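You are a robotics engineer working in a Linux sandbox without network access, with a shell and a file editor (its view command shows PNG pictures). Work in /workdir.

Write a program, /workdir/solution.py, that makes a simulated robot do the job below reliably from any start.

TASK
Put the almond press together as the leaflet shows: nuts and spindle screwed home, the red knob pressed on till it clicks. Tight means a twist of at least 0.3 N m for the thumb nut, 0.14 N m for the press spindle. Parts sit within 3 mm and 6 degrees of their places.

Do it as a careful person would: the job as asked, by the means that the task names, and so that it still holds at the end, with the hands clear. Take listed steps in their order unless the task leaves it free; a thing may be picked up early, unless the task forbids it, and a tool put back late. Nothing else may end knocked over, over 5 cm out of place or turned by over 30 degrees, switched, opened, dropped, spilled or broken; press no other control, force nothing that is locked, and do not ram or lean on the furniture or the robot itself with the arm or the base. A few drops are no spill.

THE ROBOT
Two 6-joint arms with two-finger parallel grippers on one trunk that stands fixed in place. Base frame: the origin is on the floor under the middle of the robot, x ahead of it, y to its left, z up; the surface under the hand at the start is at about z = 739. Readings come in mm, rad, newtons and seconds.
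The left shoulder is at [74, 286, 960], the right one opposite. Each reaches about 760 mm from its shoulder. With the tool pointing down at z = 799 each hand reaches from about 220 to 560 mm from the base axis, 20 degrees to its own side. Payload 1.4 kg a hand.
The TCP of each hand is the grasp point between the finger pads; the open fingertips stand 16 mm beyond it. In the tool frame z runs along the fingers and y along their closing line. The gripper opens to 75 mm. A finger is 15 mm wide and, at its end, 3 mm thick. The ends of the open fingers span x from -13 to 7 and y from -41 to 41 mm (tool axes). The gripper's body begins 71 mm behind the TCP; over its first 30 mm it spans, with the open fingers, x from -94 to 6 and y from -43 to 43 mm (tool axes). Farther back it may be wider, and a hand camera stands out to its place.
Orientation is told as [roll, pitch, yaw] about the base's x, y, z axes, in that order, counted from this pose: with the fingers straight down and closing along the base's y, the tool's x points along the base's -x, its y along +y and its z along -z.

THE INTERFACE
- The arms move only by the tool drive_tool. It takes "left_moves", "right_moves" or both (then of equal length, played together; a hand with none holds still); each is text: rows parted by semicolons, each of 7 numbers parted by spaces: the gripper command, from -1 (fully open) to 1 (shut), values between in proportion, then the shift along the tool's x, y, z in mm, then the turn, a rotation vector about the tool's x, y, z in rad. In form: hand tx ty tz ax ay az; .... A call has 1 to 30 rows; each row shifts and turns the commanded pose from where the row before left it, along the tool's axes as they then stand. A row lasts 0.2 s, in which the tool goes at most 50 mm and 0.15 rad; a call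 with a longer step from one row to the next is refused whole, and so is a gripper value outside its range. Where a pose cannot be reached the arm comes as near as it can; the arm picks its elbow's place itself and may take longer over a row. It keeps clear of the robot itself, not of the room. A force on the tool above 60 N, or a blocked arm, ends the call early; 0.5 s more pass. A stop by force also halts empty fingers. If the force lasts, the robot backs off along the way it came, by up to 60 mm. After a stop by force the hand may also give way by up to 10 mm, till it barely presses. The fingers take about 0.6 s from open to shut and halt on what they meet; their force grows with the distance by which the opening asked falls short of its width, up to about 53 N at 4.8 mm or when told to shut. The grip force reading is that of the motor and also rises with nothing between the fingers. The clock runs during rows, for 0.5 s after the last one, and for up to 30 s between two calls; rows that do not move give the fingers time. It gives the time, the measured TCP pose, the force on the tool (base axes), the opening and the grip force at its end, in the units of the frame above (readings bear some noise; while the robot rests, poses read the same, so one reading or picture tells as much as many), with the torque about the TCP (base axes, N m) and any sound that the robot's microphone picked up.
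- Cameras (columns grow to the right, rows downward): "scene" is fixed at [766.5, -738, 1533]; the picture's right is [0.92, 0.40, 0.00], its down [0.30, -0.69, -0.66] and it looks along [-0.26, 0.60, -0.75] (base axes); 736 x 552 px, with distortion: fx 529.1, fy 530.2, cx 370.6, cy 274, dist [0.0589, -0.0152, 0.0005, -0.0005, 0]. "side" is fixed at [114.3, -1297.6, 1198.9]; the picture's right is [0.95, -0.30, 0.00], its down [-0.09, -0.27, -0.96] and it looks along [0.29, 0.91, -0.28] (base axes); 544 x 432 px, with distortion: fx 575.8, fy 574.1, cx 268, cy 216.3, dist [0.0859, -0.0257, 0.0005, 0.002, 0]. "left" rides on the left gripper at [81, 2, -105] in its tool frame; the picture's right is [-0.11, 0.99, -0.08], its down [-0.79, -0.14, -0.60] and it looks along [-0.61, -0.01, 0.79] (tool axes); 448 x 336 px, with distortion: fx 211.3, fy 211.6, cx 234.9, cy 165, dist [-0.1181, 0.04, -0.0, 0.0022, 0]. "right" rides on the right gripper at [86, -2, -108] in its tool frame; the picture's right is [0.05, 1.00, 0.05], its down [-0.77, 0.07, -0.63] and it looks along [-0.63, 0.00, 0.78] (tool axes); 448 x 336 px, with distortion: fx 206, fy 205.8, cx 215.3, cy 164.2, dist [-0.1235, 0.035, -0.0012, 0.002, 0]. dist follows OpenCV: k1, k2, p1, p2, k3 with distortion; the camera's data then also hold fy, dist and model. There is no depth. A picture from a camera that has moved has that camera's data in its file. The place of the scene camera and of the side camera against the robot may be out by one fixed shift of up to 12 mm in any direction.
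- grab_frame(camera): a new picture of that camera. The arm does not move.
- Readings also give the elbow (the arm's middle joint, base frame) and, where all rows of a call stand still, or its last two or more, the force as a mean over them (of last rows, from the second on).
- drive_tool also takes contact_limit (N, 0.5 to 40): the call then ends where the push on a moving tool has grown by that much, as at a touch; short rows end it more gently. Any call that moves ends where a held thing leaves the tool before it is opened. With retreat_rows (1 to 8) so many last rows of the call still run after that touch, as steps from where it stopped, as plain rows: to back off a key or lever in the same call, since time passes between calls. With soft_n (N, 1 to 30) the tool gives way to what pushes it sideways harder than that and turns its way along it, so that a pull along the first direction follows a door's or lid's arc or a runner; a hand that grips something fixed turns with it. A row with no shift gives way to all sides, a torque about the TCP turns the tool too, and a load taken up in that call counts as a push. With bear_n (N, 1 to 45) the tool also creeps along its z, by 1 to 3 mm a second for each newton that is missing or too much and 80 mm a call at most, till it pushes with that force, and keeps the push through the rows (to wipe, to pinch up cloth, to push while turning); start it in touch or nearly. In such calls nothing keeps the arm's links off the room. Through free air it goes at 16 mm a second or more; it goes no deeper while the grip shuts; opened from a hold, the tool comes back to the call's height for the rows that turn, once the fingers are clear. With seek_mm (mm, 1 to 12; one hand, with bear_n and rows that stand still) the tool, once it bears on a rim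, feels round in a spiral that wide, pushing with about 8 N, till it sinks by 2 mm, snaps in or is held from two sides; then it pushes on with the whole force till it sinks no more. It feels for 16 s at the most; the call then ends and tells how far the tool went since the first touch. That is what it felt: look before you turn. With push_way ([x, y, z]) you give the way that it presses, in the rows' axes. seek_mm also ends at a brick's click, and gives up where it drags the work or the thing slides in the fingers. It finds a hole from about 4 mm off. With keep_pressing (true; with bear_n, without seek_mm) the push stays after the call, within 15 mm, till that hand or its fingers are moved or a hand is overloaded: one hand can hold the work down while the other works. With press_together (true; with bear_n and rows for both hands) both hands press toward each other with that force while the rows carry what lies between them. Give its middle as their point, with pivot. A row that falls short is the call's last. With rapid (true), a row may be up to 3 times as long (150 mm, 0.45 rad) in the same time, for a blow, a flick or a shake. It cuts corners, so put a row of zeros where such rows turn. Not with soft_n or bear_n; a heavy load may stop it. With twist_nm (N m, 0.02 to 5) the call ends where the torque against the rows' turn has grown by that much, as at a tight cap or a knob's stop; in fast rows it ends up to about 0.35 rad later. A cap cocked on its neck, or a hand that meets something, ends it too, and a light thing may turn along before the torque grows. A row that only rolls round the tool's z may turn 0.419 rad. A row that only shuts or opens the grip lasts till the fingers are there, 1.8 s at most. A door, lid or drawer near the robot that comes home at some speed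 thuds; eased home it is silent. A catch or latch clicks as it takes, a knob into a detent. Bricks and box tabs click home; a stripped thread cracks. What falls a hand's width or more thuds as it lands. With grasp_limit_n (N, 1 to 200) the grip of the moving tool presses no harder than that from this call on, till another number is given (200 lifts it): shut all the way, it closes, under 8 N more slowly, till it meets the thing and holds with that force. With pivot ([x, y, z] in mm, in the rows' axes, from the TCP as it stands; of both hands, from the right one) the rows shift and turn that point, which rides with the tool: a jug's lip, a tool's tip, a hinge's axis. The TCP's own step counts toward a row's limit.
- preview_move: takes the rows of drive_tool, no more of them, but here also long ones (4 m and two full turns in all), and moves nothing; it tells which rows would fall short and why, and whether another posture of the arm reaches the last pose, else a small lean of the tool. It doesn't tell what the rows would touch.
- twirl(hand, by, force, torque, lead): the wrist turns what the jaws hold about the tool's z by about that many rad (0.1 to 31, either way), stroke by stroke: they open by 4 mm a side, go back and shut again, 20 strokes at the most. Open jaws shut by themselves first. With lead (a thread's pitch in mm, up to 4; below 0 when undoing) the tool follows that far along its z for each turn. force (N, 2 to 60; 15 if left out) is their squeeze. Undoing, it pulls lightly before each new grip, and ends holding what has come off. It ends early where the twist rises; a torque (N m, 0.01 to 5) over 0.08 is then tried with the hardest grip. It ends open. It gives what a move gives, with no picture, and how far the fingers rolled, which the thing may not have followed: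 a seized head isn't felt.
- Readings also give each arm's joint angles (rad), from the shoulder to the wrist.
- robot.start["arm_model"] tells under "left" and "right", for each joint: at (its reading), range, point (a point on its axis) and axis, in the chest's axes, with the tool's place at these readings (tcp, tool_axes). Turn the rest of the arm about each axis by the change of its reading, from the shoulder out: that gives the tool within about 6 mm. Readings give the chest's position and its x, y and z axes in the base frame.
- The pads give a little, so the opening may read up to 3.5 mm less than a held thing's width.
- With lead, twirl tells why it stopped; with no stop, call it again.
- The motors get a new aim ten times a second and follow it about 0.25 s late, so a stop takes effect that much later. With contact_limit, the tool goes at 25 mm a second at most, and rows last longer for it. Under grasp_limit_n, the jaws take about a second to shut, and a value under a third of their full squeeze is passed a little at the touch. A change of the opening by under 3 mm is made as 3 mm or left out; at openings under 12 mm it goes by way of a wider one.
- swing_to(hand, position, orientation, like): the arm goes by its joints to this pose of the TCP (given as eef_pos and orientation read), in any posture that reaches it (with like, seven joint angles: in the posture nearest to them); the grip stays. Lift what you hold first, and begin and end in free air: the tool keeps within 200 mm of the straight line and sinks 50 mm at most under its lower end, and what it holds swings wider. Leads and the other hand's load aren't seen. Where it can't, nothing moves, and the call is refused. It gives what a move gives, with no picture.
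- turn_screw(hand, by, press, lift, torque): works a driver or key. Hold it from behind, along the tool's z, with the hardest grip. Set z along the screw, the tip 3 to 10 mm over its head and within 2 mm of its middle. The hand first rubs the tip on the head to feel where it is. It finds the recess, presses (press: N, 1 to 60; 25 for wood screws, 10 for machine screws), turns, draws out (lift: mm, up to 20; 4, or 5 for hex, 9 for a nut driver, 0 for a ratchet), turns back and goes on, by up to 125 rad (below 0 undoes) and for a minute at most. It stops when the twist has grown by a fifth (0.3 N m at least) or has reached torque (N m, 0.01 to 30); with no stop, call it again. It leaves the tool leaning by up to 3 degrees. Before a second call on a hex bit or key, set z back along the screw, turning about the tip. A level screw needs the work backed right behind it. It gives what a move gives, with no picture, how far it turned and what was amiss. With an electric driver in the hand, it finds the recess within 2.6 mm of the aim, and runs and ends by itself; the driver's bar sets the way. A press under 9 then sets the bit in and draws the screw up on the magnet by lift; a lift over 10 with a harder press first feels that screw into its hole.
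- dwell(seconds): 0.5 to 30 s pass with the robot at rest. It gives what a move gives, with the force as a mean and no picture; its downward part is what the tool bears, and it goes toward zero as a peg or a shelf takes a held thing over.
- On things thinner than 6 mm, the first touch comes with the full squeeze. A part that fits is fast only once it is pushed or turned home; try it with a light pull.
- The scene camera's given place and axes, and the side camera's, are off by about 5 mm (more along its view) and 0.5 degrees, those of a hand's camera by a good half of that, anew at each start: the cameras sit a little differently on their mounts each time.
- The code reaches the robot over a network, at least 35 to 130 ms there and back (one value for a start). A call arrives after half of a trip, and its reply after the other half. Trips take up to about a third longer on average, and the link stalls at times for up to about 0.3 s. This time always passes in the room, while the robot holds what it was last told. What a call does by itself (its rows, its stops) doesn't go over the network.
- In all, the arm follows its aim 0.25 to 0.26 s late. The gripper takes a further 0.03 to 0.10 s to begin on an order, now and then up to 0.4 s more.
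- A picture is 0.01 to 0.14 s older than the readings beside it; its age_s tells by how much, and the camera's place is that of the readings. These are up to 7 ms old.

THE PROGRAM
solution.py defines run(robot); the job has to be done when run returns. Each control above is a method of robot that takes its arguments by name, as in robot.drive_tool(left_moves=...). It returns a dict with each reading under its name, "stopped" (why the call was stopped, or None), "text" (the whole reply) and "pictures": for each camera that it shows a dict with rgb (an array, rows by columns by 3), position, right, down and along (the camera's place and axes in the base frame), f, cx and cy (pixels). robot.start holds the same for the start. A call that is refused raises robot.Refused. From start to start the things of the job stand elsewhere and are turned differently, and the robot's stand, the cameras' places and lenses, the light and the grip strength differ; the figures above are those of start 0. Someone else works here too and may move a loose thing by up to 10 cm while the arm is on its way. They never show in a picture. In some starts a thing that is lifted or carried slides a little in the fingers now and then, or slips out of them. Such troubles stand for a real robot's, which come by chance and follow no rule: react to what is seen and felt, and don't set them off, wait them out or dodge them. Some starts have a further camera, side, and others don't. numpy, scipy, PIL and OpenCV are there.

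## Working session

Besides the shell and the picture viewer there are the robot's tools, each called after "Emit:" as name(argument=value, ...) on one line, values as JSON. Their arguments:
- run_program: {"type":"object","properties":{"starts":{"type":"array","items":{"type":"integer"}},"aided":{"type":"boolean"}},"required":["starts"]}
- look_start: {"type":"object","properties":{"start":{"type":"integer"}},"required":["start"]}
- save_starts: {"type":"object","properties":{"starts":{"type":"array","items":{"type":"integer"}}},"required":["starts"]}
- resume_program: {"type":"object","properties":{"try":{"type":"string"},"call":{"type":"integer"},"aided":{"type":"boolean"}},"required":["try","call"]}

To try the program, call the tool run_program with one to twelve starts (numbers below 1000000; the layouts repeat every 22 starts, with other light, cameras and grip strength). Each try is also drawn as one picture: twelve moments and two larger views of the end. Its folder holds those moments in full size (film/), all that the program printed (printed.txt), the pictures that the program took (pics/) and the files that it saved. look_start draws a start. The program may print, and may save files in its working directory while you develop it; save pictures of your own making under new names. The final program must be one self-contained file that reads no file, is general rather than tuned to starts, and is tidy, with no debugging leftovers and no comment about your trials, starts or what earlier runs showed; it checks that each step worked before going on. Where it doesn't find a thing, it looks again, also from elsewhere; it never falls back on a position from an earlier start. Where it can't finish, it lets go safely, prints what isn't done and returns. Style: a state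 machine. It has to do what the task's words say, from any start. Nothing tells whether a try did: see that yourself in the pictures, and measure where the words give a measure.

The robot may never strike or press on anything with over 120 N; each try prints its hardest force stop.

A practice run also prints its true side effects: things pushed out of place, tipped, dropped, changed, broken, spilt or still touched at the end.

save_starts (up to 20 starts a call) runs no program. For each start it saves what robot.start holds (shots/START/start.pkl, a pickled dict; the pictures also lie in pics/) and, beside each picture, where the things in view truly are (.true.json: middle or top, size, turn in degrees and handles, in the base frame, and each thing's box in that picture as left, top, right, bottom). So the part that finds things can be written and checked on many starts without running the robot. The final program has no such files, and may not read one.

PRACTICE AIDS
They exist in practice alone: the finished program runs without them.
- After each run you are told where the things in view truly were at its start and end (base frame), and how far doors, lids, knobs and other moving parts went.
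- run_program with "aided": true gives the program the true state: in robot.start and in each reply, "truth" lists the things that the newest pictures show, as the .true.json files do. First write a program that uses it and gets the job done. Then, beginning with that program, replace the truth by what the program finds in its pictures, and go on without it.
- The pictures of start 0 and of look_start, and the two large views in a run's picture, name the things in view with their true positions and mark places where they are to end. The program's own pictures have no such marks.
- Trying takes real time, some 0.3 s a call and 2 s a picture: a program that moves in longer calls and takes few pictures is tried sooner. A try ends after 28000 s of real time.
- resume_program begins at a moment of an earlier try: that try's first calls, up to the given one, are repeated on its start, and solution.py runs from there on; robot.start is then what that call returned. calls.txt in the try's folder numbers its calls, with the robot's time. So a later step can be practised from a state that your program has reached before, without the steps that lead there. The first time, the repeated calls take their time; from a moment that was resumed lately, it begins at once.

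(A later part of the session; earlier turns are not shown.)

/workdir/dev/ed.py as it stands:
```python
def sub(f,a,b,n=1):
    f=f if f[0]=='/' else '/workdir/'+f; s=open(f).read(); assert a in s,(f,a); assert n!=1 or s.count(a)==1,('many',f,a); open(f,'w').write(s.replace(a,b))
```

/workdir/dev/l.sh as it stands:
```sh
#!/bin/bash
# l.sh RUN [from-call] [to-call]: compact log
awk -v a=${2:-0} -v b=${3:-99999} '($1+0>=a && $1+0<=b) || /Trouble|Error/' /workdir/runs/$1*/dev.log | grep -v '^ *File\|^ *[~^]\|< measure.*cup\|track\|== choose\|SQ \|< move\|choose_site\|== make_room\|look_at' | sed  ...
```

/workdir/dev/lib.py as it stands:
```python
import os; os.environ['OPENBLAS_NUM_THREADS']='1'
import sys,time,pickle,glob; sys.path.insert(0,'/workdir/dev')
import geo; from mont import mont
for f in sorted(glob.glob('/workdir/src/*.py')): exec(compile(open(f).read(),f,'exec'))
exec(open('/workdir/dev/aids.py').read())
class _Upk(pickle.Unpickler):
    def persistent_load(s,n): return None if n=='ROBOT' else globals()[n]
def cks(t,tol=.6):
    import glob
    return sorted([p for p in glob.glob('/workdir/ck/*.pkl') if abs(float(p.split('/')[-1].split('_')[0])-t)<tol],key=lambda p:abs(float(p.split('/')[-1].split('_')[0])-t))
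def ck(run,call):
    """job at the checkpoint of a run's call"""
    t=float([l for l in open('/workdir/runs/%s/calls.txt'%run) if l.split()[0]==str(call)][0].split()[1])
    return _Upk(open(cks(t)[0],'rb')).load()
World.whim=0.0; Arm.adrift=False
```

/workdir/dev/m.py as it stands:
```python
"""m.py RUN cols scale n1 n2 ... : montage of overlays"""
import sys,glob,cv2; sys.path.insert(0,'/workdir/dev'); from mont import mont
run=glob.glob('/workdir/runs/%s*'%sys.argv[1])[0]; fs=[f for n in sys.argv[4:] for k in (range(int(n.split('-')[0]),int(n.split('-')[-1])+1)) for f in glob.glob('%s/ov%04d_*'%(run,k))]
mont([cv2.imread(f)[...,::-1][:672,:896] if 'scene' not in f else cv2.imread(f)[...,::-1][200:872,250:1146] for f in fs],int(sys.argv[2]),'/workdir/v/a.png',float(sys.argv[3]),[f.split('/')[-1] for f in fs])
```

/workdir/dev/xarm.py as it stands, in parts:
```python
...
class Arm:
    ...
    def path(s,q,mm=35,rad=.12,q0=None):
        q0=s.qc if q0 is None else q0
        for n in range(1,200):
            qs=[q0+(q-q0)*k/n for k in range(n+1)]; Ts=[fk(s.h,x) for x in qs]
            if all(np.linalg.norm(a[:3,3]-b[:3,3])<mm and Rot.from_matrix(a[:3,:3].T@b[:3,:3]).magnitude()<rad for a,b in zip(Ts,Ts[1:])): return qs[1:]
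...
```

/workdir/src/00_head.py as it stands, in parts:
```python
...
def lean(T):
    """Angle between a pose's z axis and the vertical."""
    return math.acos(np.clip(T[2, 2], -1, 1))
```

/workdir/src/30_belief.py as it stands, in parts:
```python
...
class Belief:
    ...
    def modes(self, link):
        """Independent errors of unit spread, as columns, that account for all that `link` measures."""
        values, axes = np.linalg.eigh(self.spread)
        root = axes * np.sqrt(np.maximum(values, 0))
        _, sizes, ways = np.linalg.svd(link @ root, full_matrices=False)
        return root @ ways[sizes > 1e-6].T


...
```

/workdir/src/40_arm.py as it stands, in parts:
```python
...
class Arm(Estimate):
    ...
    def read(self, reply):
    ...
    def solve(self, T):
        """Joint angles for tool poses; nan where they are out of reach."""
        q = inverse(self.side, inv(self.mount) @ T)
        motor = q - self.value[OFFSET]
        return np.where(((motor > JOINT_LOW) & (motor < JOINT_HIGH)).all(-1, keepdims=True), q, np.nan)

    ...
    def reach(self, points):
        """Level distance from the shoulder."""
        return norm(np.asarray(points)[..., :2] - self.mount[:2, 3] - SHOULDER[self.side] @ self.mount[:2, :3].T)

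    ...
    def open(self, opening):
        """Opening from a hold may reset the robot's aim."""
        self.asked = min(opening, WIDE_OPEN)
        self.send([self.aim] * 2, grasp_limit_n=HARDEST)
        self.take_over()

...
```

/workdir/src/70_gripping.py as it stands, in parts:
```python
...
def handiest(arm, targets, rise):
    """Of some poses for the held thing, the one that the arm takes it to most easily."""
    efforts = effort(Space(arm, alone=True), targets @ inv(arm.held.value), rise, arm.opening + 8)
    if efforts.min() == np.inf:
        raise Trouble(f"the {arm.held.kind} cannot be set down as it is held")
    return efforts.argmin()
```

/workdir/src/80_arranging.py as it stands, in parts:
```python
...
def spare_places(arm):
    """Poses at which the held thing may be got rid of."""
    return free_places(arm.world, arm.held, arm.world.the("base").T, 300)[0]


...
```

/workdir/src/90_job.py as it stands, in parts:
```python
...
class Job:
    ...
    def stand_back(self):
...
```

View /workdir/v/a.png

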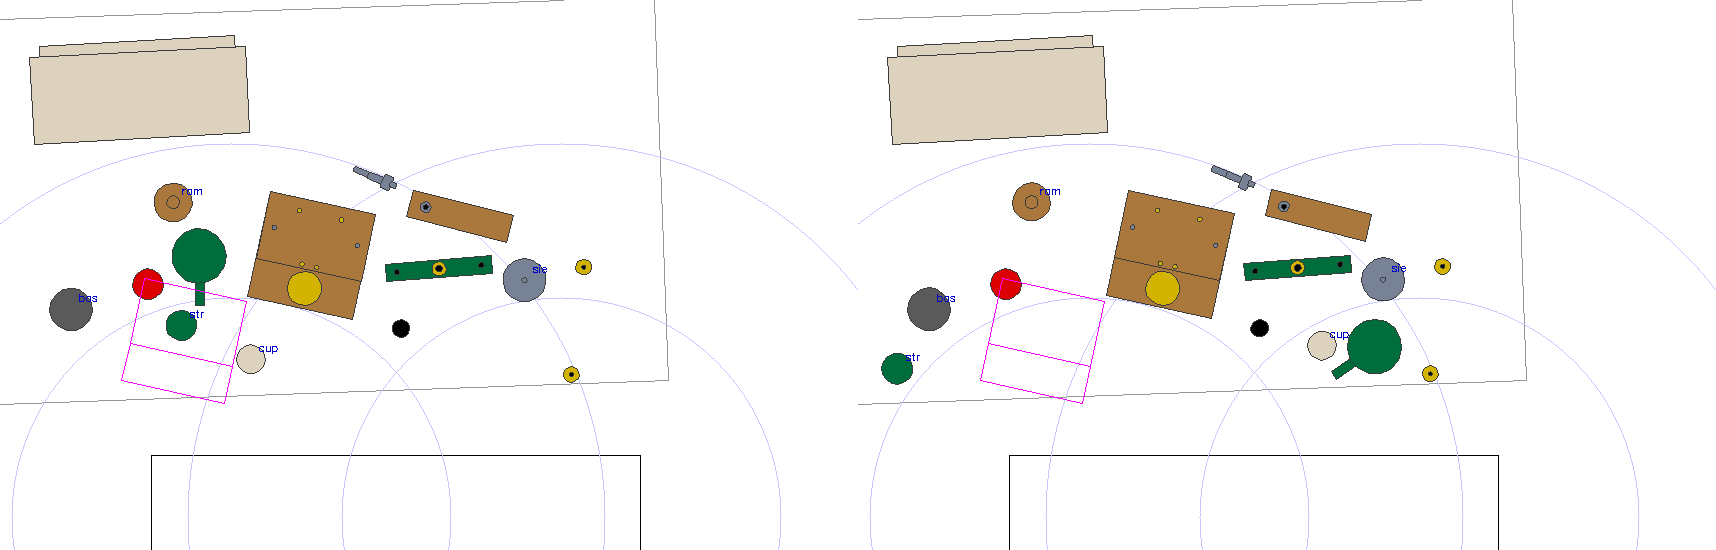

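```bash
cd /workdir && grep -E "< survey|< search|wrong \['" runs/035_start124/dev.log | cut -c1-140 | awk 'NR%2==1 || NR>22'; cat src/50_world.py src/30_belief.py
```

```text
  30    58 < survey size 1.028 level 742.3 base at [536. 153. 742.] lean 0.0 | relerr [ 1.9 -0.8 -2.7] tilt 0 yaw -102.0/-102
 114   280 < search knob at [482. 450. 743.] lean 0.0 | relerr [ 0.3 -0.8 -0.2] tilt 0 yaw 101.0/-0
 151   367 < search knob at [482. 450. 744.] lean 0.0 | relerr [ 0.4 -0.5 -0.4] tilt 0 yaw 101.0/-0
 188   454 < search knob at [482. 451. 743.] lean 0.0 | relerr [ 0.3  0.1 -1. ] tilt 0 yaw 101.0/-0
 225   540 < search knob at [482. 451. 743.] lean 0.0 | relerr [ 0.3  0.3 -1.5] tilt 0 yaw 101.0/-0
 262   624 < search knob at [483. 452. 742.] lean 0.0 | relerr [ 0.3  1.2 -2. ] tilt 0 yaw 101.0/0
 299   707 < search knob at [483. 451. 743.] lean 0.0 | relerr [ 0.2  0.4 -1.5] tilt 0 yaw 101.0/0
 316   750 < search knob at [483. 452. 742.] lean 0.0 | relerr [-0.   0.5 -1.5] tilt 0 yaw 101.0/-0
 360   846  < survey size 1.031 level 742.2 base at [537. 154. 744.] lean 0.0 | relerr [ 2.7 -0.1 -0.7] tilt 0 yaw -102.0/-102
 397   929  < survey size 1.032 level 741.9 base at [536. 154. 744.] lean 0.0 | relerr [ 2.2  0.3 -1.2] tilt 0 yaw -102.0/-102
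 434  1014  < survey size 1.030 level 743.0 base at [535. 154. 745.] lean 0.1 | relerr [ 1.4 -0.  -0.4] tilt 0 yaw -102.0/-102
 471  1098  < survey size 1.031 level 742.4 base at [536. 154. 744.] lean 0.1 | relerr [ 1.8  0.1 -0.9] tilt 0 yaw -102.0/-102
 471  1098 < search knob at [481. 453. 742.] lean 0.1 | relerr [-0.5  0.9 -2.3] tilt 0 yaw 101.0/-0
 508  1182  < survey size 1.031 level 741.4 base at [536. 154. 742.] lean 0.1 | relerr [ 2.6 -0.1 -2.9] tilt 0 yaw -102.0/-102
 508  1182 < search knob at [482. 453. 740.] lean 0.1 | relerr [-0.1  1.5 -2.3] tilt 0 yaw 101.0/-0
 545  1269  < survey size 1.035 level 738.4 base at [539. 155. 740.] lean 0.1 | relerr [ 5.2  1.2 -4.5] tilt 0 yaw -102.0/-102
 545  1269 < search knob at [484. 454. 739.] lean 0.1 | relerr [-1.   0.7 -1.5] tilt 0 yaw 101.0/0
 554  1294  < weed missing [] wrong ['leaflet']
 554  1294 < search knob at [486. 452. 737.] lean 0.2 | relerr [ 0.3  2.1 -2.8] tilt 0 yaw 101.0/-0
# ---------------------------------------------------------------- the room as the cameras show it

def flat(across, turn=0.0, height=0.05, tip=0.0):
    """Sigmas of a pose that is mostly free in the level plane."""
    return np.array([across, across, height, tip, tip, turn])


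STAND = Body([box(FINGER, (-140, 172), (-445, 445), (815, 863), False), Round(FINGER, 35, 860, 1600, at=(-40, 0)),
              *(Round(FINGER, 45, 860, 990, at=at[:2]) for at in SHOULDER.values())], np.eye(4))


class Thing(Frame):
    """A thing of the kit. It rides on the table, on the press's base or on a hand."""

    def __init__(self, world, kind):
        super().__init__(world.belief, world.table, np.eye(4), np.zeros(6))
        self.kind = kind
        self.scale = Estimate(world.belief, np.ones(1), [0.04]) if kind == "leaflet" else world.scale
        self.found = False
        self.seat = None

    @property
    def at(self):
        return self.T[:3, 3]

    def body(self, T=None):
        return Body(SHAPES[self.kind], self.T if T is None else T, self.scale.value[0])

    def play(self, point, sigmas):
        """Modes of error for shifts, and for turns about a point of the parent's frame."""
        return pose_twists(np.eye(3), point - self.value[:3, 3]) * sigmas

    def point(self, x=0.0, y=0.0, z=0.0):
        """The thing's pose, shifted by nominal lengths along its own axes."""
        return self.T @ pose(p=self.scale.value * [x, y, z])


class Finger:
    """Lets a finger be measured like a thing, which tells how its hand's camera sits."""

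    def __init__(self, arm, s):
        self.arm, self.s, self.twists, self.scale = arm, s, arm.twists, None

    def body(self):
        return Body(FINGERS[self.s], self.arm.T @ shift(y=self.s * self.arm.opening / 2))


class Sighting:
    """One thing in one picture."""

    def __init__(self, thing, picture, camera, screens):
        self.thing, self.picture = thing, picture
        body = thing.body()
        others = [b for b in screens if b.solids is not body.solids or norm(b.T[:3, 3] - body.T[:3, 3]) > 1e-6]
        self.outline = Outline(picture, camera, body, others)

    def link(self, camera_twists):
        """How the thing's twist against the camera, and its size, follow from the filter's errors."""
        twists = self.thing.twists() - camera_twists
        return np.vstack([twists, self.thing.scale.link([[1.0]]) if self.thing.scale else 0 * twists[:1]])

    def motion(self, camera):
        """Pixel motion (n, 2, 7) for that twist and size."""
        body, outline = self.thing.body(), self.outline
        outline.place(camera, body)
        return np.dstack([outline.motion(np.zeros(3)), outline.growth(body.T[:3, 3])])

    def evidence(self, camera, reach):
        """Normal equations for them. Each edge as a whole may seem a little off, and so may the thing."""
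        outline, motion = self.outline, self.motion(camera)
        offset, clear = outline.match(reach)
        weight = 4 * clear * np.where(outline.border, 1, 0.3) / (1 + (offset / (0.4 * reach)) ** 2)
        curves = outline.curve[:, None] == np.unique(outline.curve)
        doubts = np.hstack([curves * math.hypot(0.35, 0.3 / outline.pixel), 0.15 * outline.normals])
        rows = np.column_stack([np.einsum("ni,nid->nd", outline.normals, motion), offset, doubts])
        H = rows.T @ (rows * weight[:, None])
        H = H[:8, :8] - H[:8, 8:] @ np.linalg.solve(H[8:, 8:] + np.eye(len(H) - 8), H[8:, :8])
        return H[:7, :7], H[:7, 7]

    def quality(self, camera, within=1.2):
        """The share of the outline that lies on an edge of the picture."""
        self.outline.place(camera, self.thing.body())
        offset, clear = self.outline.match(within + 0.8)
        return float(np.mean(((abs(offset) < within) & (clear > 0.25))[self.outline.border]))


class World:
    """The robot, its cameras and the things, kept up to date from readings and pictures."""

    def __init__(self, robot):
        self.robot, start = robot, robot.start
        self.rng = np.random.default_rng(1)
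        self.whim = 0.0  # how much chance weighs in the choice of grips, so that a failed one is not tried over and over
        self.belief = Belief()
        self.scale = Estimate(self.belief, np.ones(1), [0.025])
        self.table = Frame(self.belief, None, shift(z=739), flat(0, height=8))
        self.arms = {side: Arm(self, side, start) for side in SHOULDER}
        self.fixed = [name for name in ("scene", "side") if name in start["pictures"]]
        self.cameras = {side: arm.camera for side, arm in self.arms.items()}
        for name in self.fixed:
            told = Picture(name, start["pictures"][name]).told
            self.cameras[name] = Frame(self.belief, None, told, [7, 7, 7, 0.007, 0.007, 0.007])
        self.things = [Thing(self, kind) for kind in [*SHAPES, "tube", "nut"]]
        self.reply, self.heard = start, ""
        self.top, self.walls = None, []

    def call(self, control, **arguments):
        try:
            reply = getattr(self.robot, control)(**arguments)
        except self.robot.Refused as refusal:
            raise Trouble(f"{control} was refused: {refusal}") from refusal
        if control != "grab_frame":
            self.heard += reply["text"]
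            self.read(reply)
        return reply

    def read(self, reply):
        self.reply = reply
        for arm in self.arms.values():
            arm.read(reply)

    def picture(self, camera):
        return Picture(camera, self.call("grab_frame", camera=camera)["pictures"][camera])

    def all(self, kind):
        return [thing for thing in self.things if thing.kind == kind]

    def the(self, kind):
        return self.all(kind)[0]

    def known(self):
        return [thing for thing in self.things if thing.found and (not thing.seat or thing.parent.found)]

    def other(self, arm):
        return next(other for other in self.arms.values() if other is not arm)

    @property
    def size(self):
        return self.scale.value[0]

    @property
    def level(self):
        return self.table.T[2, 3]

    def robot_bodies(self):
        return [STAND, *(body for arm in self.arms.values() for body in arm.bodies())]

    def sightings(self, picture, things):
        camera = self.cameras[picture.camera].T
        screens = [thing.body() for thing in self.known()] + self.robot_bodies()
        sightings = [Sighting(thing, picture, camera, screens) for thing in things]
        return [sighting for sighting in sightings if sighting.outline.border.sum() >= 6]

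    def fit(self, picture, things, least=0.4, roam=np.inf):
        """Lays the things' outlines on the picture and learns from those that fit at `least` so well.

        Returns the quality of the fit for each thing that ought to show.
        """
        belief, camera = self.belief, self.cameras[picture.camera]
        sightings = self.sightings(picture, things)
        if not sightings:
            return {}
        saved, twists = belief.save(), camera.twists()
        links = [s.link(twists) for s in sightings]
        modes = belief.modes(np.vstack(links))
        motions = [s.motion(camera.T) @ (link @ modes) for s, link in zip(sightings, links)]
        drawn = best_draw([s.outline for s in sightings], motions, self.rng, roam)
        belief.correct(modes @ drawn)
        qualities = {}
        for reaches, within in (((4, 3), 1.8), ((2, 1.5, 1.5), 1.2)):
            sightings, twists = self.sightings(picture, [s.thing for s in sightings]), camera.twists()
            links = [s.link(twists) @ modes for s in sightings]
            for reach in reaches:
                H, g, eye = np.eye(len(drawn)), -drawn, camera.T
                for sighting, link in zip(sightings, links):
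                    matrix, vector = sighting.evidence(eye, reach)
                    H, g = H + link.T @ matrix @ link, g + link.T @ vector
                step = np.linalg.solve(H, g)
                drawn = drawn + step
                belief.correct(modes @ step)
            qualities.update({s.thing: s.quality(camera.T, within) for s in sightings})
            sightings = [s for s in sightings if qualities[s.thing] >= least]
            if not sightings:
                belief.restore(saved)
                return qualities
        belief.spread -= modes @ (np.eye(len(H)) - np.linalg.inv(H)) @ modes.T
        return qualities

    def anchor(self, picture, but=(), roam=np.inf):
        """Settles where the picture was taken from, by the things that are nearest in it."""
        camera = self.cameras[picture.camera].T
        things = [thing for thing in self.known() if thing not in but and thing.kind != "leaflet"
                  and picture.within(picture.project(apply(inv(camera), thing.at)), -100)]
        things.sort(key=lambda thing: (thing.kind != "base") * norm(thing.at - camera[:3, 3]))
        return self.fit(picture, things[:16 if picture.camera in self.fixed else 9], 0.45, roam)

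    def track(self, picture, thing, doubts):
        """Measures a thing that may have shifted, trying ever wider doubts. None if it is hidden."""
        start = self.belief.save()
        best, outcome = None, start
        for sigmas in doubts:
            self.belief.restore(start)
            thing.loosen(sigmas)
            quality = self.fit(picture, [thing]).get(thing)
            if quality is not None and (best is None or quality > best + 0.1):
                best, outcome = quality, self.belief.save() if quality >= 0.4 else start
            if best is None or best > 0.85:
                break
        self.belief.restore(outcome)
        return best
# ---------------------------------------------------------------- what is known, and how well

class Belief:
    """A Kalman filter. Each member has a `value` and owns a `span` of the errors."""

    def __init__(self):
        self.members = []
        self.spread, self.first_sigmas = np.zeros((0, 0)), np.zeros(0)

    def __len__(self):
        return len(self.spread)

    def correct(self, errors):
        for member in self.members:
            member.correct(errors[member.span])

    def save(self):
        return [member.value for member in self.members], self.spread.copy()

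    def restore(self, saved):
        for member, value in zip(self.members, saved[0]):
            member.value = value
        self.spread = saved[1].copy()

    def fade(self):
        """Halves the weight of all that has been measured."""
        known = np.flatnonzero(self.first_sigmas)
        rows = 2 * self.spread[known]
        self.spread = 2 * self.spread - rows.T @ np.linalg.solve(rows[:, known] + 2 * np.diag(self.first_sigmas[known] ** 2), rows)

    def modes(self, link):
        """Independent errors of unit spread, as columns, that account for all that `link` measures."""
        values, axes = np.linalg.eigh(self.spread)
        root = axes * np.sqrt(np.maximum(values, 0))
        _, sizes, ways = np.linalg.svd(link @ root, full_matrices=False)
        return root @ ways[sizes > 1e-6].T


class Estimate:
    """Some numbers in the filter."""

    def __init__(self, belief, value, sigmas):
        self.belief, self.value = belief, value
        self.span = slice(len(belief), len(belief) + len(sigmas))
        belief.members.append(self)
        belief.spread, belief.first_sigmas = np.pad(belief.spread, (0, len(sigmas))), np.append(belief.first_sigmas, sigmas)
        self.loosen(sigmas)

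    def correct(self, error):
        self.value = self.value + error

    def loosen(self, sigmas, keep=1.0):
        """Keeps a share of the old error and adds a new one, given by its sigmas or by its modes as columns."""
        spread, keep = self.belief.spread, np.broadcast_to(keep, len(sigmas))
        spread[self.span] *= keep[:, None]
        spread[:, self.span] *= keep
        modes = np.diag(sigmas) if np.ndim(sigmas) == 1 else sigmas
        spread[self.span, self.span] += modes @ modes.T

    def link(self, columns):
        """Columns for this estimate's errors, set among zeros for all the others."""
        whole = np.zeros((len(columns), len(self.belief)))
        whole[:, self.span] = columns
        return whole


def turn_twists(points, axes):
    """Twists about the origin, as columns, of unit turns about lines."""
    return np.vstack([np.cross(points, axes).T, axes.T])


def pose_twists(axes, point):
    return np.hstack([np.vstack([axes, 0 * axes]), turn_twists(point, axes.T)])


class Frame(Estimate):
    """A pose in a parent frame."""

    def __init__(self, belief, parent, local, sigmas):
        super().__init__(belief, local, sigmas)
        self.parent = parent

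    @property
    def T(self):
        return self.parent.T @ self.value if self.parent else self.value

    def correct(self, error):
        self.value = nudge(self.value, error)

    def twists(self):
        if not self.parent:
            return self.link(pose_twists(np.eye(3), self.T[:3, 3]))
        return self.parent.twists() + self.link(pose_twists(self.parent.T[:3, :3], self.T[:3, 3]))

    def put(self, parent, T, sigmas):
        """Starts afresh at the pose T in the room, riding on `parent` from now on."""
        self.parent, self.value = parent, inv(parent.T) @ T
        self.loosen(sigmas, keep=0.0)
```

```bash
cd /workdir && grep -n "^def \|^class " src/60_finding.py; sed -n '/^def rate/,$p' src/60_finding.py | head -5; sed -n '/^def find/,$p' src/60_finding.py
```

```text
24:class View:
70:def overhead(views, height, measure):
80:class Top:
124:def likely_poses(world, views, kind):
149:class Guess:
183:def find(world, thing, views, least):
218:def slide_along(world, best):
231:def overlaps(world, thing, T, room=-2.0):
238:def calibrate(world, views):
267:def weed(world, views):
274:def missing(world, kinds=tuple(PATCHES)):
278:def make_out(world, views):
def find(world, thing, views, least):
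    """Looks for a thing all over the table, and notes where it is if a guess has at `least` this merit."""
    rng, holder = world.rng, world.the("holder")
    turn, growth = (0.015, 0.04) if thing.kind == "leaflet" else (0.06 * (len(PATCHES[thing.kind][2]) > 1), 0)
    if thing.kind == "tube":
        likely, doubt = [(0.5, holder.point(*seat)) for seat in HOLDER_SEATS if holder.found], 2
    else:
        likely, doubt = list(likely_poses(world, views, thing.kind)), 16 if turn else 7
    likely = [(patch, T) for patch, T in likely if patch > 0.03 and not overlaps(world, thing, T, -8)]
    likely = [(patch, T) for patch, T in likely if patch > 0.3 * max(patch for patch, _ in likely)]
    if not turn and thing.kind != "tube":
        likely += [(patch, pose(p=16 * heading(k * PI / 2)) @ T) for patch, T in likely[:2] for k in range(4)]
    if thing.kind in ("yoke", "holder", "leaflet"):
        boldest = sorted(likely, key=lambda pair: -pair[0])[:2]
        likely += [(patch, T @ shift(along)) for patch, T in boldest for along in (-90, -60, -30, 30, 60, 90)]
    for view in views:
        view.known = view.screens()
    guesses, chosen = [], {}
    for patch, T in likely:
        cell = tuple(thing.body(T).middle[:2] // 60)
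        if cell not in chosen:
            chosen[cell] = Guess(thing, T, views).best_views(6)
        guesses.append((Guess(thing, T, views, patch).improve(chosen[cell][:2], doubt, 1.5 * turn, growth, rng), chosen[cell]))
    guesses = [pair for pair in guesses if not overlaps(world, thing, pair[0].T)]
    guesses = [guess.improve(shown, 2 + 100 * growth, turn / 3, growth / 2, rng)
               for guess, shown in sorted(guesses, key=lambda pair: -pair[0].merit)[:5]]
    best = max(guesses, key=lambda guess: guess.merit, default=None)
    if best and thing.kind == "leaflet":
        best = slide_along(world, best)
    if best and best.merit >= least + CRISPNESS.get(thing.kind, 0):
        thing.put(world.table, best.T, flat(60, turn))
        thing.found, thing.scale.value = True, np.array([best.size])
    return thing.found


def slide_along(world, best):
    """Tries the leaflet all along its foot and at several sizes, since its pictures' frames look like its edges."""
    def worth(guess):
        body = Body(SHAPES["leaflet"], guess.T, guess.size)
        return guess.merit - 0.15 * any(other.body().distance(body.skin()).min() < -8 for other in world.known())

    for step in (30, 22, 30, 14):
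        guesses = [Guess(best.thing, best.T @ shift(k * step), best.views, best.patch, size)
                   for k in range(-6, 7) for size in (0.94, 1, 1.06)]
        best = max(best, *(guess.improve(guess.views, 8, 0.025, 0.015, world.rng) for guess in guesses), key=worth)
    return best


def overlaps(world, thing, T, room=-2.0):
    body = thing.body(T)
    points = body.middle[None] if thing.kind in ("tube", "leaflet") else np.vstack([body.middle, body.skin()])
    return any(other.distance(points).min() < room or norm(other.middle - body.middle) < 25
               for other in (other.body() for other in world.known()))


def calibrate(world, views):
    """Fits the known things to the views, which tells how the cameras and the arms truly stand.

    Returns each thing's qualities of fit.
    """
    now, record = world.reply, collections.defaultdict(list)
    if any(view.settled for view in views if view.picture.camera != "scene"):
        world.belief.fade()  # the same pictures must not count twice
    for view in views:
        world.read(view.reply)
        arm = world.arms.get(view.picture.camera)
        if arm:
            world.fit(view.picture, [Finger(arm, s) for s in (-1, 1)])
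        before = world.belief.save()
        qualities = world.anchor(view.picture, roam=0 if view.settled else np.inf)
        weights = [3 if thing.kind == "base" else 1 for thing in qualities]
        if np.dot(weights, [quality - 0.5 for quality in qualities.values()]) < 0.6:
            world.belief.restore(before)
        else:
            view.settled = True
            for thing, quality in qualities.items():
                record[thing].append(quality)
    for view in views:
        world.read(view.reply)
        view.fix()
    world.read(now)
    return record


def weed(world, views):
    """Forgets the loose things that the views do not bear out."""
    for thing, qualities in calibrate(world, views).items():
        if thing.parent is world.table and np.mean(qualities) < 0.36:
            thing.found = False


def missing(world, kinds=tuple(PATCHES)):
    return [thing for kind in kinds for thing in world.all(kind) if not thing.found]


def make_out(world, views):
    """Finds the bold things in the fixed camera's views, sets the other views by them, and finds the rest."""
    def richness(view):
        shown = sum(Outline(view.picture, view.camera, thing.body(), view.robot).shown for thing in world.known())
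        return shown + 100 * (view.picture.camera == "scene")

    for cameras, kinds, least in (("scene", BOLD, 0.42), ("scene left right", PATCHES, 0.36),
                                  ("scene left right", PATCHES, 0.26)):
        if missing(world, kinds):
            world.top = Top([view for view in views if view.picture.camera != "side"])
            world.walls = world.top.walls()
            for nut in world.all("nut"):
                nut.found &= world.the("yoke").found  # the yoke's boss looks like a nut
            for thing in missing(world, kinds):
                find(world, thing, [view for view in views if view.picture.camera in cameras], least)
            weed(world, sorted(views, key=richness, reverse=True))
```

```bash
cd /workdir && python3 - <<'E'
import sys; sys.path.insert(0,'dev')
from ed import sub
p='src/30_belief.py'
sub(p,'''        self.spread, self.first_sigmas = np.zeros((0, 0)), np.zeros(0)
''','''        self.spread = np.zeros((0, 0))
        self.unseen = np.zeros(0)  # the variances as they would be with nothing measured
''')
sub(p,'''        known = np.flatnonzero(self.first_sigmas)
        rows = 2 * self.spread[known]
        self.spread = 2 * self.spread - rows.T @ np.linalg.solve(rows[:, known] + 2 * np.diag(self.first_sigmas[known] ** 2), rows)
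''','''        units = np.sqrt(np.outer(self.unseen, self.unseen))
        shares, axes = np.linalg.eigh(np.divide(self.spread, units, out=np.zeros_like(units), where=units > 0))
        shares = np.maximum(shares, 0)
        self.spread = units * ((axes * np.maximum(2 * shares / (1 + shares), shares)) @ axes.T)
''')
sub(p,'''belief.spread, belief.first_sigmas = np.pad(belief.spread, (0, len(sigmas))), np.append(belief.first_sigmas, sigmas)''',
'''belief.spread, belief.unseen = (np.pad(array, (0, len(sigmas))) for array in (belief.spread, belief.unseen))''')
sub(p,'''        spread[self.span, self.span] += modes @ modes.T
''','''        spread[self.span, self.span] += modes @ modes.T
        self.belief.unseen[self.span] = keep ** 2 * self.belief.unseen[self.span] + (modes ** 2).sum(1)
''')
E
grep -n first_sigmas src/*.py dev/*.py; python3 dev/m.py 035_start124 3 0.75 82-86
```

```text
(no output)
```

View /workdir/v/a.png

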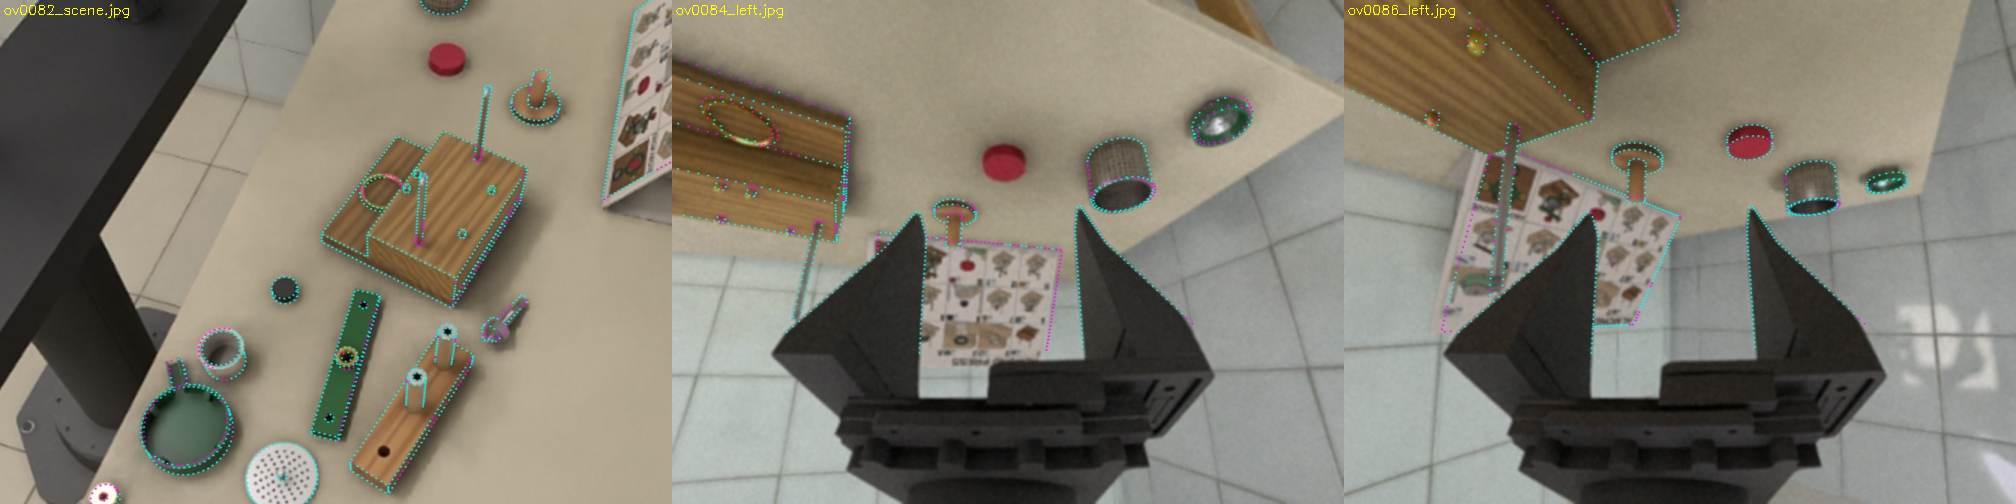

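```bash
cd /workdir && grep -E "==|TROUBLE|REFUSED" runs/035_start124/dev.log | tail -12 | cut -c1-150; cat > /tmp/a.py <<'E'
exec(open('/workdir/dev/lib.py').read())
import re
c=int(re.findall(r'== stand_back.*ck (\d+)|== \w+ .*ck (\d+)',open('/workdir/runs/035_start124/dev.log').read())[-1][-1] or 0)
j=ck('035_start124',c)[0]; w=j.world; print(c,j.state.__name__,j.patience,np.degrees(lean(w.table.T)))
for a in w.arms.values():
    if a.held:
        P=spare_places(a); print(len(P),a.reach(P[:,:3,3]).min(), np.degrees(lean(a.held.value)))
        try: print(handiest(a,P,30))
        except Trouble as e: print(e)
E
python3 /tmp/a.py; tail -8 runs/035_start124/dev.log | cut -c1-150
```

```text
 572  1328 == make_room base (ck 571) cpu 204
 572  1328 == draw_base base (ck 571) cpu 204
 596  1375 == make_room base (ck 595) cpu 208
 596  1375 == choose base (ck 595) cpu 208
 596  1375 == take cup (ck 595) cpu 208
 604  1396 == fit cup (ck 604) cpu 209
 761  1649 == recover cup (ck 761) cpu 215
 761  1649 > recover TROUBLE the cup does not go in
 765  1656 == fit cup (ck 765) cpu 215
 953  1960 == recover cup (ck 953) cpu 221
 953  1960 > recover TROUBLE the cup does not go in
 956  1964 == put_aside cup (ck 956) cpu 222
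956 put_aside 1 0.8550655171308582
300 291.4461382382604 156.95164787914493
275
 945  1944  < measure base 0.77 cup 0.84
 945  1944 < watch off [3.8 0.2] h 9.3 F [-4.  -1.3 11.2] M [-0.01, -0.32, -0.11] cup at [350. 259. 779.] lean 1.3 | relerr [-1.7  1.6  2.5] tilt 1 ya
 950  1954  < line_up off [4.3 0.8] h 7.1 F [ 0.8 -0.5  3.5] M [-0.19, -0.25, -0.03]
 952  1959 < dip off [3.8 0.4] h 9.9 F [-4.8 -0.9 19.4] M [0.06, -0.57, 0.05]
 953  1960 == recover cup (ck 953) cpu 221
 953  1960 > recover TROUBLE the cup does not go in
 956  1964 == put_aside cup (ck 956) cpu 222
 964  1983 END
```

```bash
cd /workdir && dev/l.sh 035_start125 372 392 | cut -c1-170; echo; dev/l.sh 035_start125 846 960 | grep -v "weed\|track" | cut -c1-190 | head -64
```

```text
 374 727 < still_there (True, 'cap lean 0.0 | relerr [-0.6 1.9 -1.3] tilt 0'
 377 733 < grasp left miss [0.5 1. -0.1] open 31.2 tilt 12 q [-0.9 0.8 1.6 0.9 -0.1 0.5] F [0.1 -0.9 3.2]
 378 735 == fit cap (ck 378) 
 379 735 < still_there (True, 'base lean 0.0 | relerr [-0.6 -0.5 0.8] tilt 0'
 382 743 < carry cap lean 9.4 | relerr [0.9 -0.4 -4. ] tilt 0 q [-0.1 0.6 1.3 1.4 0.1 -0.3]
 387 751 < watch off [1.4 -0.7] h 21.1 F [-8.5 0.4 -1.5] cap lean 9.8 | relerr [0.2 0.3 -2.3] tilt 0
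 387 751 == recover cap (ck 384) 
 387 751 > recover TROUBLE the left arm does not reach there
 389 754 == fit cap (ck 389) 
 390 754 < still_there (True, 'base lean 0.0 | relerr [-0.7 -0.4 0.9] tilt 0'
 392 758 < carry cap lean 1.9 | relerr [-0.5 -0.9 -1.8] tilt 9 q [0. 0.6 1.4 1.4 0.2 -0.9]

 850 1809 < watch off [-16.8 -1.3] h 24.8 F [-14.9 -11.6 -5.8] spindle lean 2.9 | relerr [0.2 1.7 -0.4] tilt 3
 855 1819 < line_up off [-13.8 -1.3] h 25.0 F [-0.9 2.7 1.6]
 856 1822 < dip off [-15.2 -1.2] h 22.6 F [-6.4 -3.4 0. ]
 863 1845 < lower off [9.7 9.9] h 19.6 F [5.4 6.5 5. ]
 864 1846 [drive_tool] heard: thud, thud
 866 1849 == check spindle (ck 866) 
 877 1873 < inspect (False, np.False_, 'miss', array([1.3, 13.7, 11.4, -3.3, -2.5, -0. ]), 'spindle lean 4.2 | relerr [-129.4 54.1 207.2] tilt 82')
 877 1873 == locate spindle (ck 874) 
 877 1873 > search spindle
 885 1896 < search spindle lean 81.7 | relerr [-297.3 618.6 -0.6] tilt 82
 885 1896 == recover spindle (ck 884) 
 885 1896 > recover TROUBLE the spindle is out of reach
 887 1904 == locate spindle (ck 887) 
 887 1904 > search spindle
 894 1923 < search spindle lean 81.7 | relerr [2.4 -8.4 -0.5] tilt 82
 894 1923 == take spindle (ck 893) 
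 898 1945 < still_there (False, 'spindle lean 81.7 | relerr [2.4 -8.3 -0.7] tilt 82'
 898 1945 > search spindle
 905 1969 < search spindle lean 81.7 | relerr [-0.2 1.7 -0.6] tilt 82
 905 1969 == pull spindle (ck 904) 
 905 1969 > draw_in spindle lean 81.7 | relerr [-0.2 1.7 -0.6] tilt 82 left way [41.8 -56.3 0. ] tilt 12
 909 1993 < still_there (True, 'spindle lean 81.7 | relerr [0.5 0.9 -0.9] tilt 82'
 915 2009 > search spindle
 922 2027 < search spindle lean 81.7 | relerr [-0.1 1.4 -0.8] tilt 82
 922 2027 < draw_in want [581.1 100.6]
 922 2027 == take spindle (ck 921) 
 925 2042 < still_there (True, 'spindle lean 81.7 | relerr [-0.4 2. -1. ] tilt 82'
 930 2052 < grasp left miss [0.8 -0.4 0.9] open 26.4 tilt 28 q [-0.1 0.8 1.6 0.5 0.4 1. ] F [-4.7 0.2 2.7]
 931 2054 [drive_tool] stopped in row 9 (left hand): the held thing left the tool; the commanded pose is now the measured one
 932 2055 == recover spindle (ck 932) 
 932 2055 > recover TROUBLE the left arm stopped: stopped in row 9 (left hand): the held thing left the tool; the commanded pose is now the measured one
 938 2063 == locate spindle (ck 938) 
 938 2063 > search spindle
 944 2080 < search spindle lean 81.7 | relerr [-1.2 0.2 -0.8] tilt 82
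 944 2080 == take spindle (ck 943) 
 947 2094 < still_there (True, 'spindle lean 81.7 | relerr [-0.9 -0. -0.6] tilt 82'
 953 2105 < grasp left miss [0.1 -0.7 0.4] open 26.4 tilt 32 q [0.1 0.9 1.7 0.4 0.5 -1.9] F [4.1 1.1 -0.4]
 954 2108 == fit spindle (ck 954) 
 955 2108 < still_there (True, 'base lean 0.0 | relerr [-0.2 -0.5 -0.6] tilt 0'
 959 2123 < carry spindle lean 2.4 | relerr [0.6 -0.8 -0.3] tilt 2 q [0.1 -0.1 1.9 0.8 0.7 0.9]
```

```bash
cd /workdir && awk '$1>=812 && $1<=864' runs/035_start125/dev.log | grep -v weed | cut -c1-210; python3 dev/m.py 035_start125 3 0.75 836-851
```

```text
 821  1750  < measure base 0.84 cup 0.78 strainer 0.82 pan 0.80 sieve 0.65 basket 0.57 ram 0.89 cap 0.84 tube 1.00 yoke 0.93 nut 0.00 tube 1.00 nut 0.92
 821  1750 < tighten 0.54 left 1.6 true [934.0, 951.0] yaw -36.0 tilt 0 base [355.0, 214.0] -68.0
821 0.06 0.14 0.35 0.35 0.44 0.44 0.45 0.45 0.49 0.49 0.51 0.51 0.61
 822  1753 == tick_off nut (ck 822) cpu 96
 822  1753 == glance_round  (ck 822) cpu 96
 823  1753 < glance_round 
 823  1753 == make_room  (ck 822) cpu 96
 823  1753 < choose_site (array([354.5, 213.5]), [])
 823  1753 == choose  (ck 822) cpu 96
 823  1753 == take spindle (ck 822) cpu 96
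 826  1764  < track ('spindle', 0.61)
 826  1764 < still_there (True, 'spindle at [384. -79. 749.] lean 81.7 | relerr [-1.1 -0.8 -1. ] tilt 82 yaw 151.0/-82', 'size 1.022 level 743.9')
 832  1776  < move [ 0.2  0.5  0.   0.  -0.2  0.2]
 833  1778 < grasp right miss [ 0.1  0.2 -0.1] open 26.4 tilt 26 q [ 0.1  0.7  2.1  0.4 -0.5  1.6] F [ 2.1 -1.8  0.4] M [0.09, -0.07, 0.05]
 834  1780 == fit spindle (ck 834) cpu 96
 835  1780  < track ('base', 0.89)
 835  1780 < still_there (True, 'base at [354. 213. 744.] lean 0.0 | relerr [-0.8 -0.6  0.5] tilt 0 yaw -68.0/-68', 'size 1.022 level 743.9')
 838  1790  < track ('spindle', 0.77)
 838  1790 < carry spindle at [370. 231. 944.] lean 2.7 | relerr [ 1.1  2.8 -1.2] tilt 3 yaw -105.0/63 q [ 1.   0.7  1.1  0.5 -0.1 -0. ]
 839  1796 < look_at (True, 'dist 315')
 842  1796  < measure base 0.96 cup 0.95 strainer 0.86 pan 0.88 sieve 0.39 basket 0.90 ram 0.00 cap 0.88 tube 0.92 yoke 0.91 nut 0.86 spindle 0.75 tube 0.93 nut 1.00
 842  1796 < watch off [-17.7   4.5] h 33.0 F [ -6.1 -10.7  -4.9] M [-0.04, 0.19, 0.05] spindle at [369. 230. 944.] lean 2.5 | relerr [ 0.3  1.8 -1.2] tilt 3 yaw -105.0/63
 847  1809 < move [ 8.5  1.7 10.5  1.5 -2.2 -0.9]
 850  1809  < measure base 0.96 cup 1.00 strainer 0.89 pan 0.88 sieve 0.47 basket 1.00 ram 0.00 cap 0.82 tube 1.00 yoke 0.91 nut 0.86 spindle 0.82 tube 0.83 nut 1.00
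 850  1809 < watch off [-16.8  -1.3] h 24.8 F [-14.9 -11.6  -5.8] M [-0.06, 0.33, -0.15] spindle at [370. 224. 936.] lean 2.9 | relerr [ 0.2  1.7 -0.4] tilt 3 yaw -105.0/63
 855  1819  < line_up off [-13.8  -1.3] h 25.0 F [-0.9  2.7  1.6] M [-0.14, 0.53, 0.01]
 856  1822 < dip off [-15.2  -1.2] h 22.6 F [-6.4 -3.4  0. ] M [-0.06, 0.18, -0.14]
 863  1845 < lower off [9.7 9.9] h 19.6 F [5.4 6.5 5. ] M [-0.37, 0.08, -0.1]
 864  1846 [drive_tool] heard: thud, thud
```

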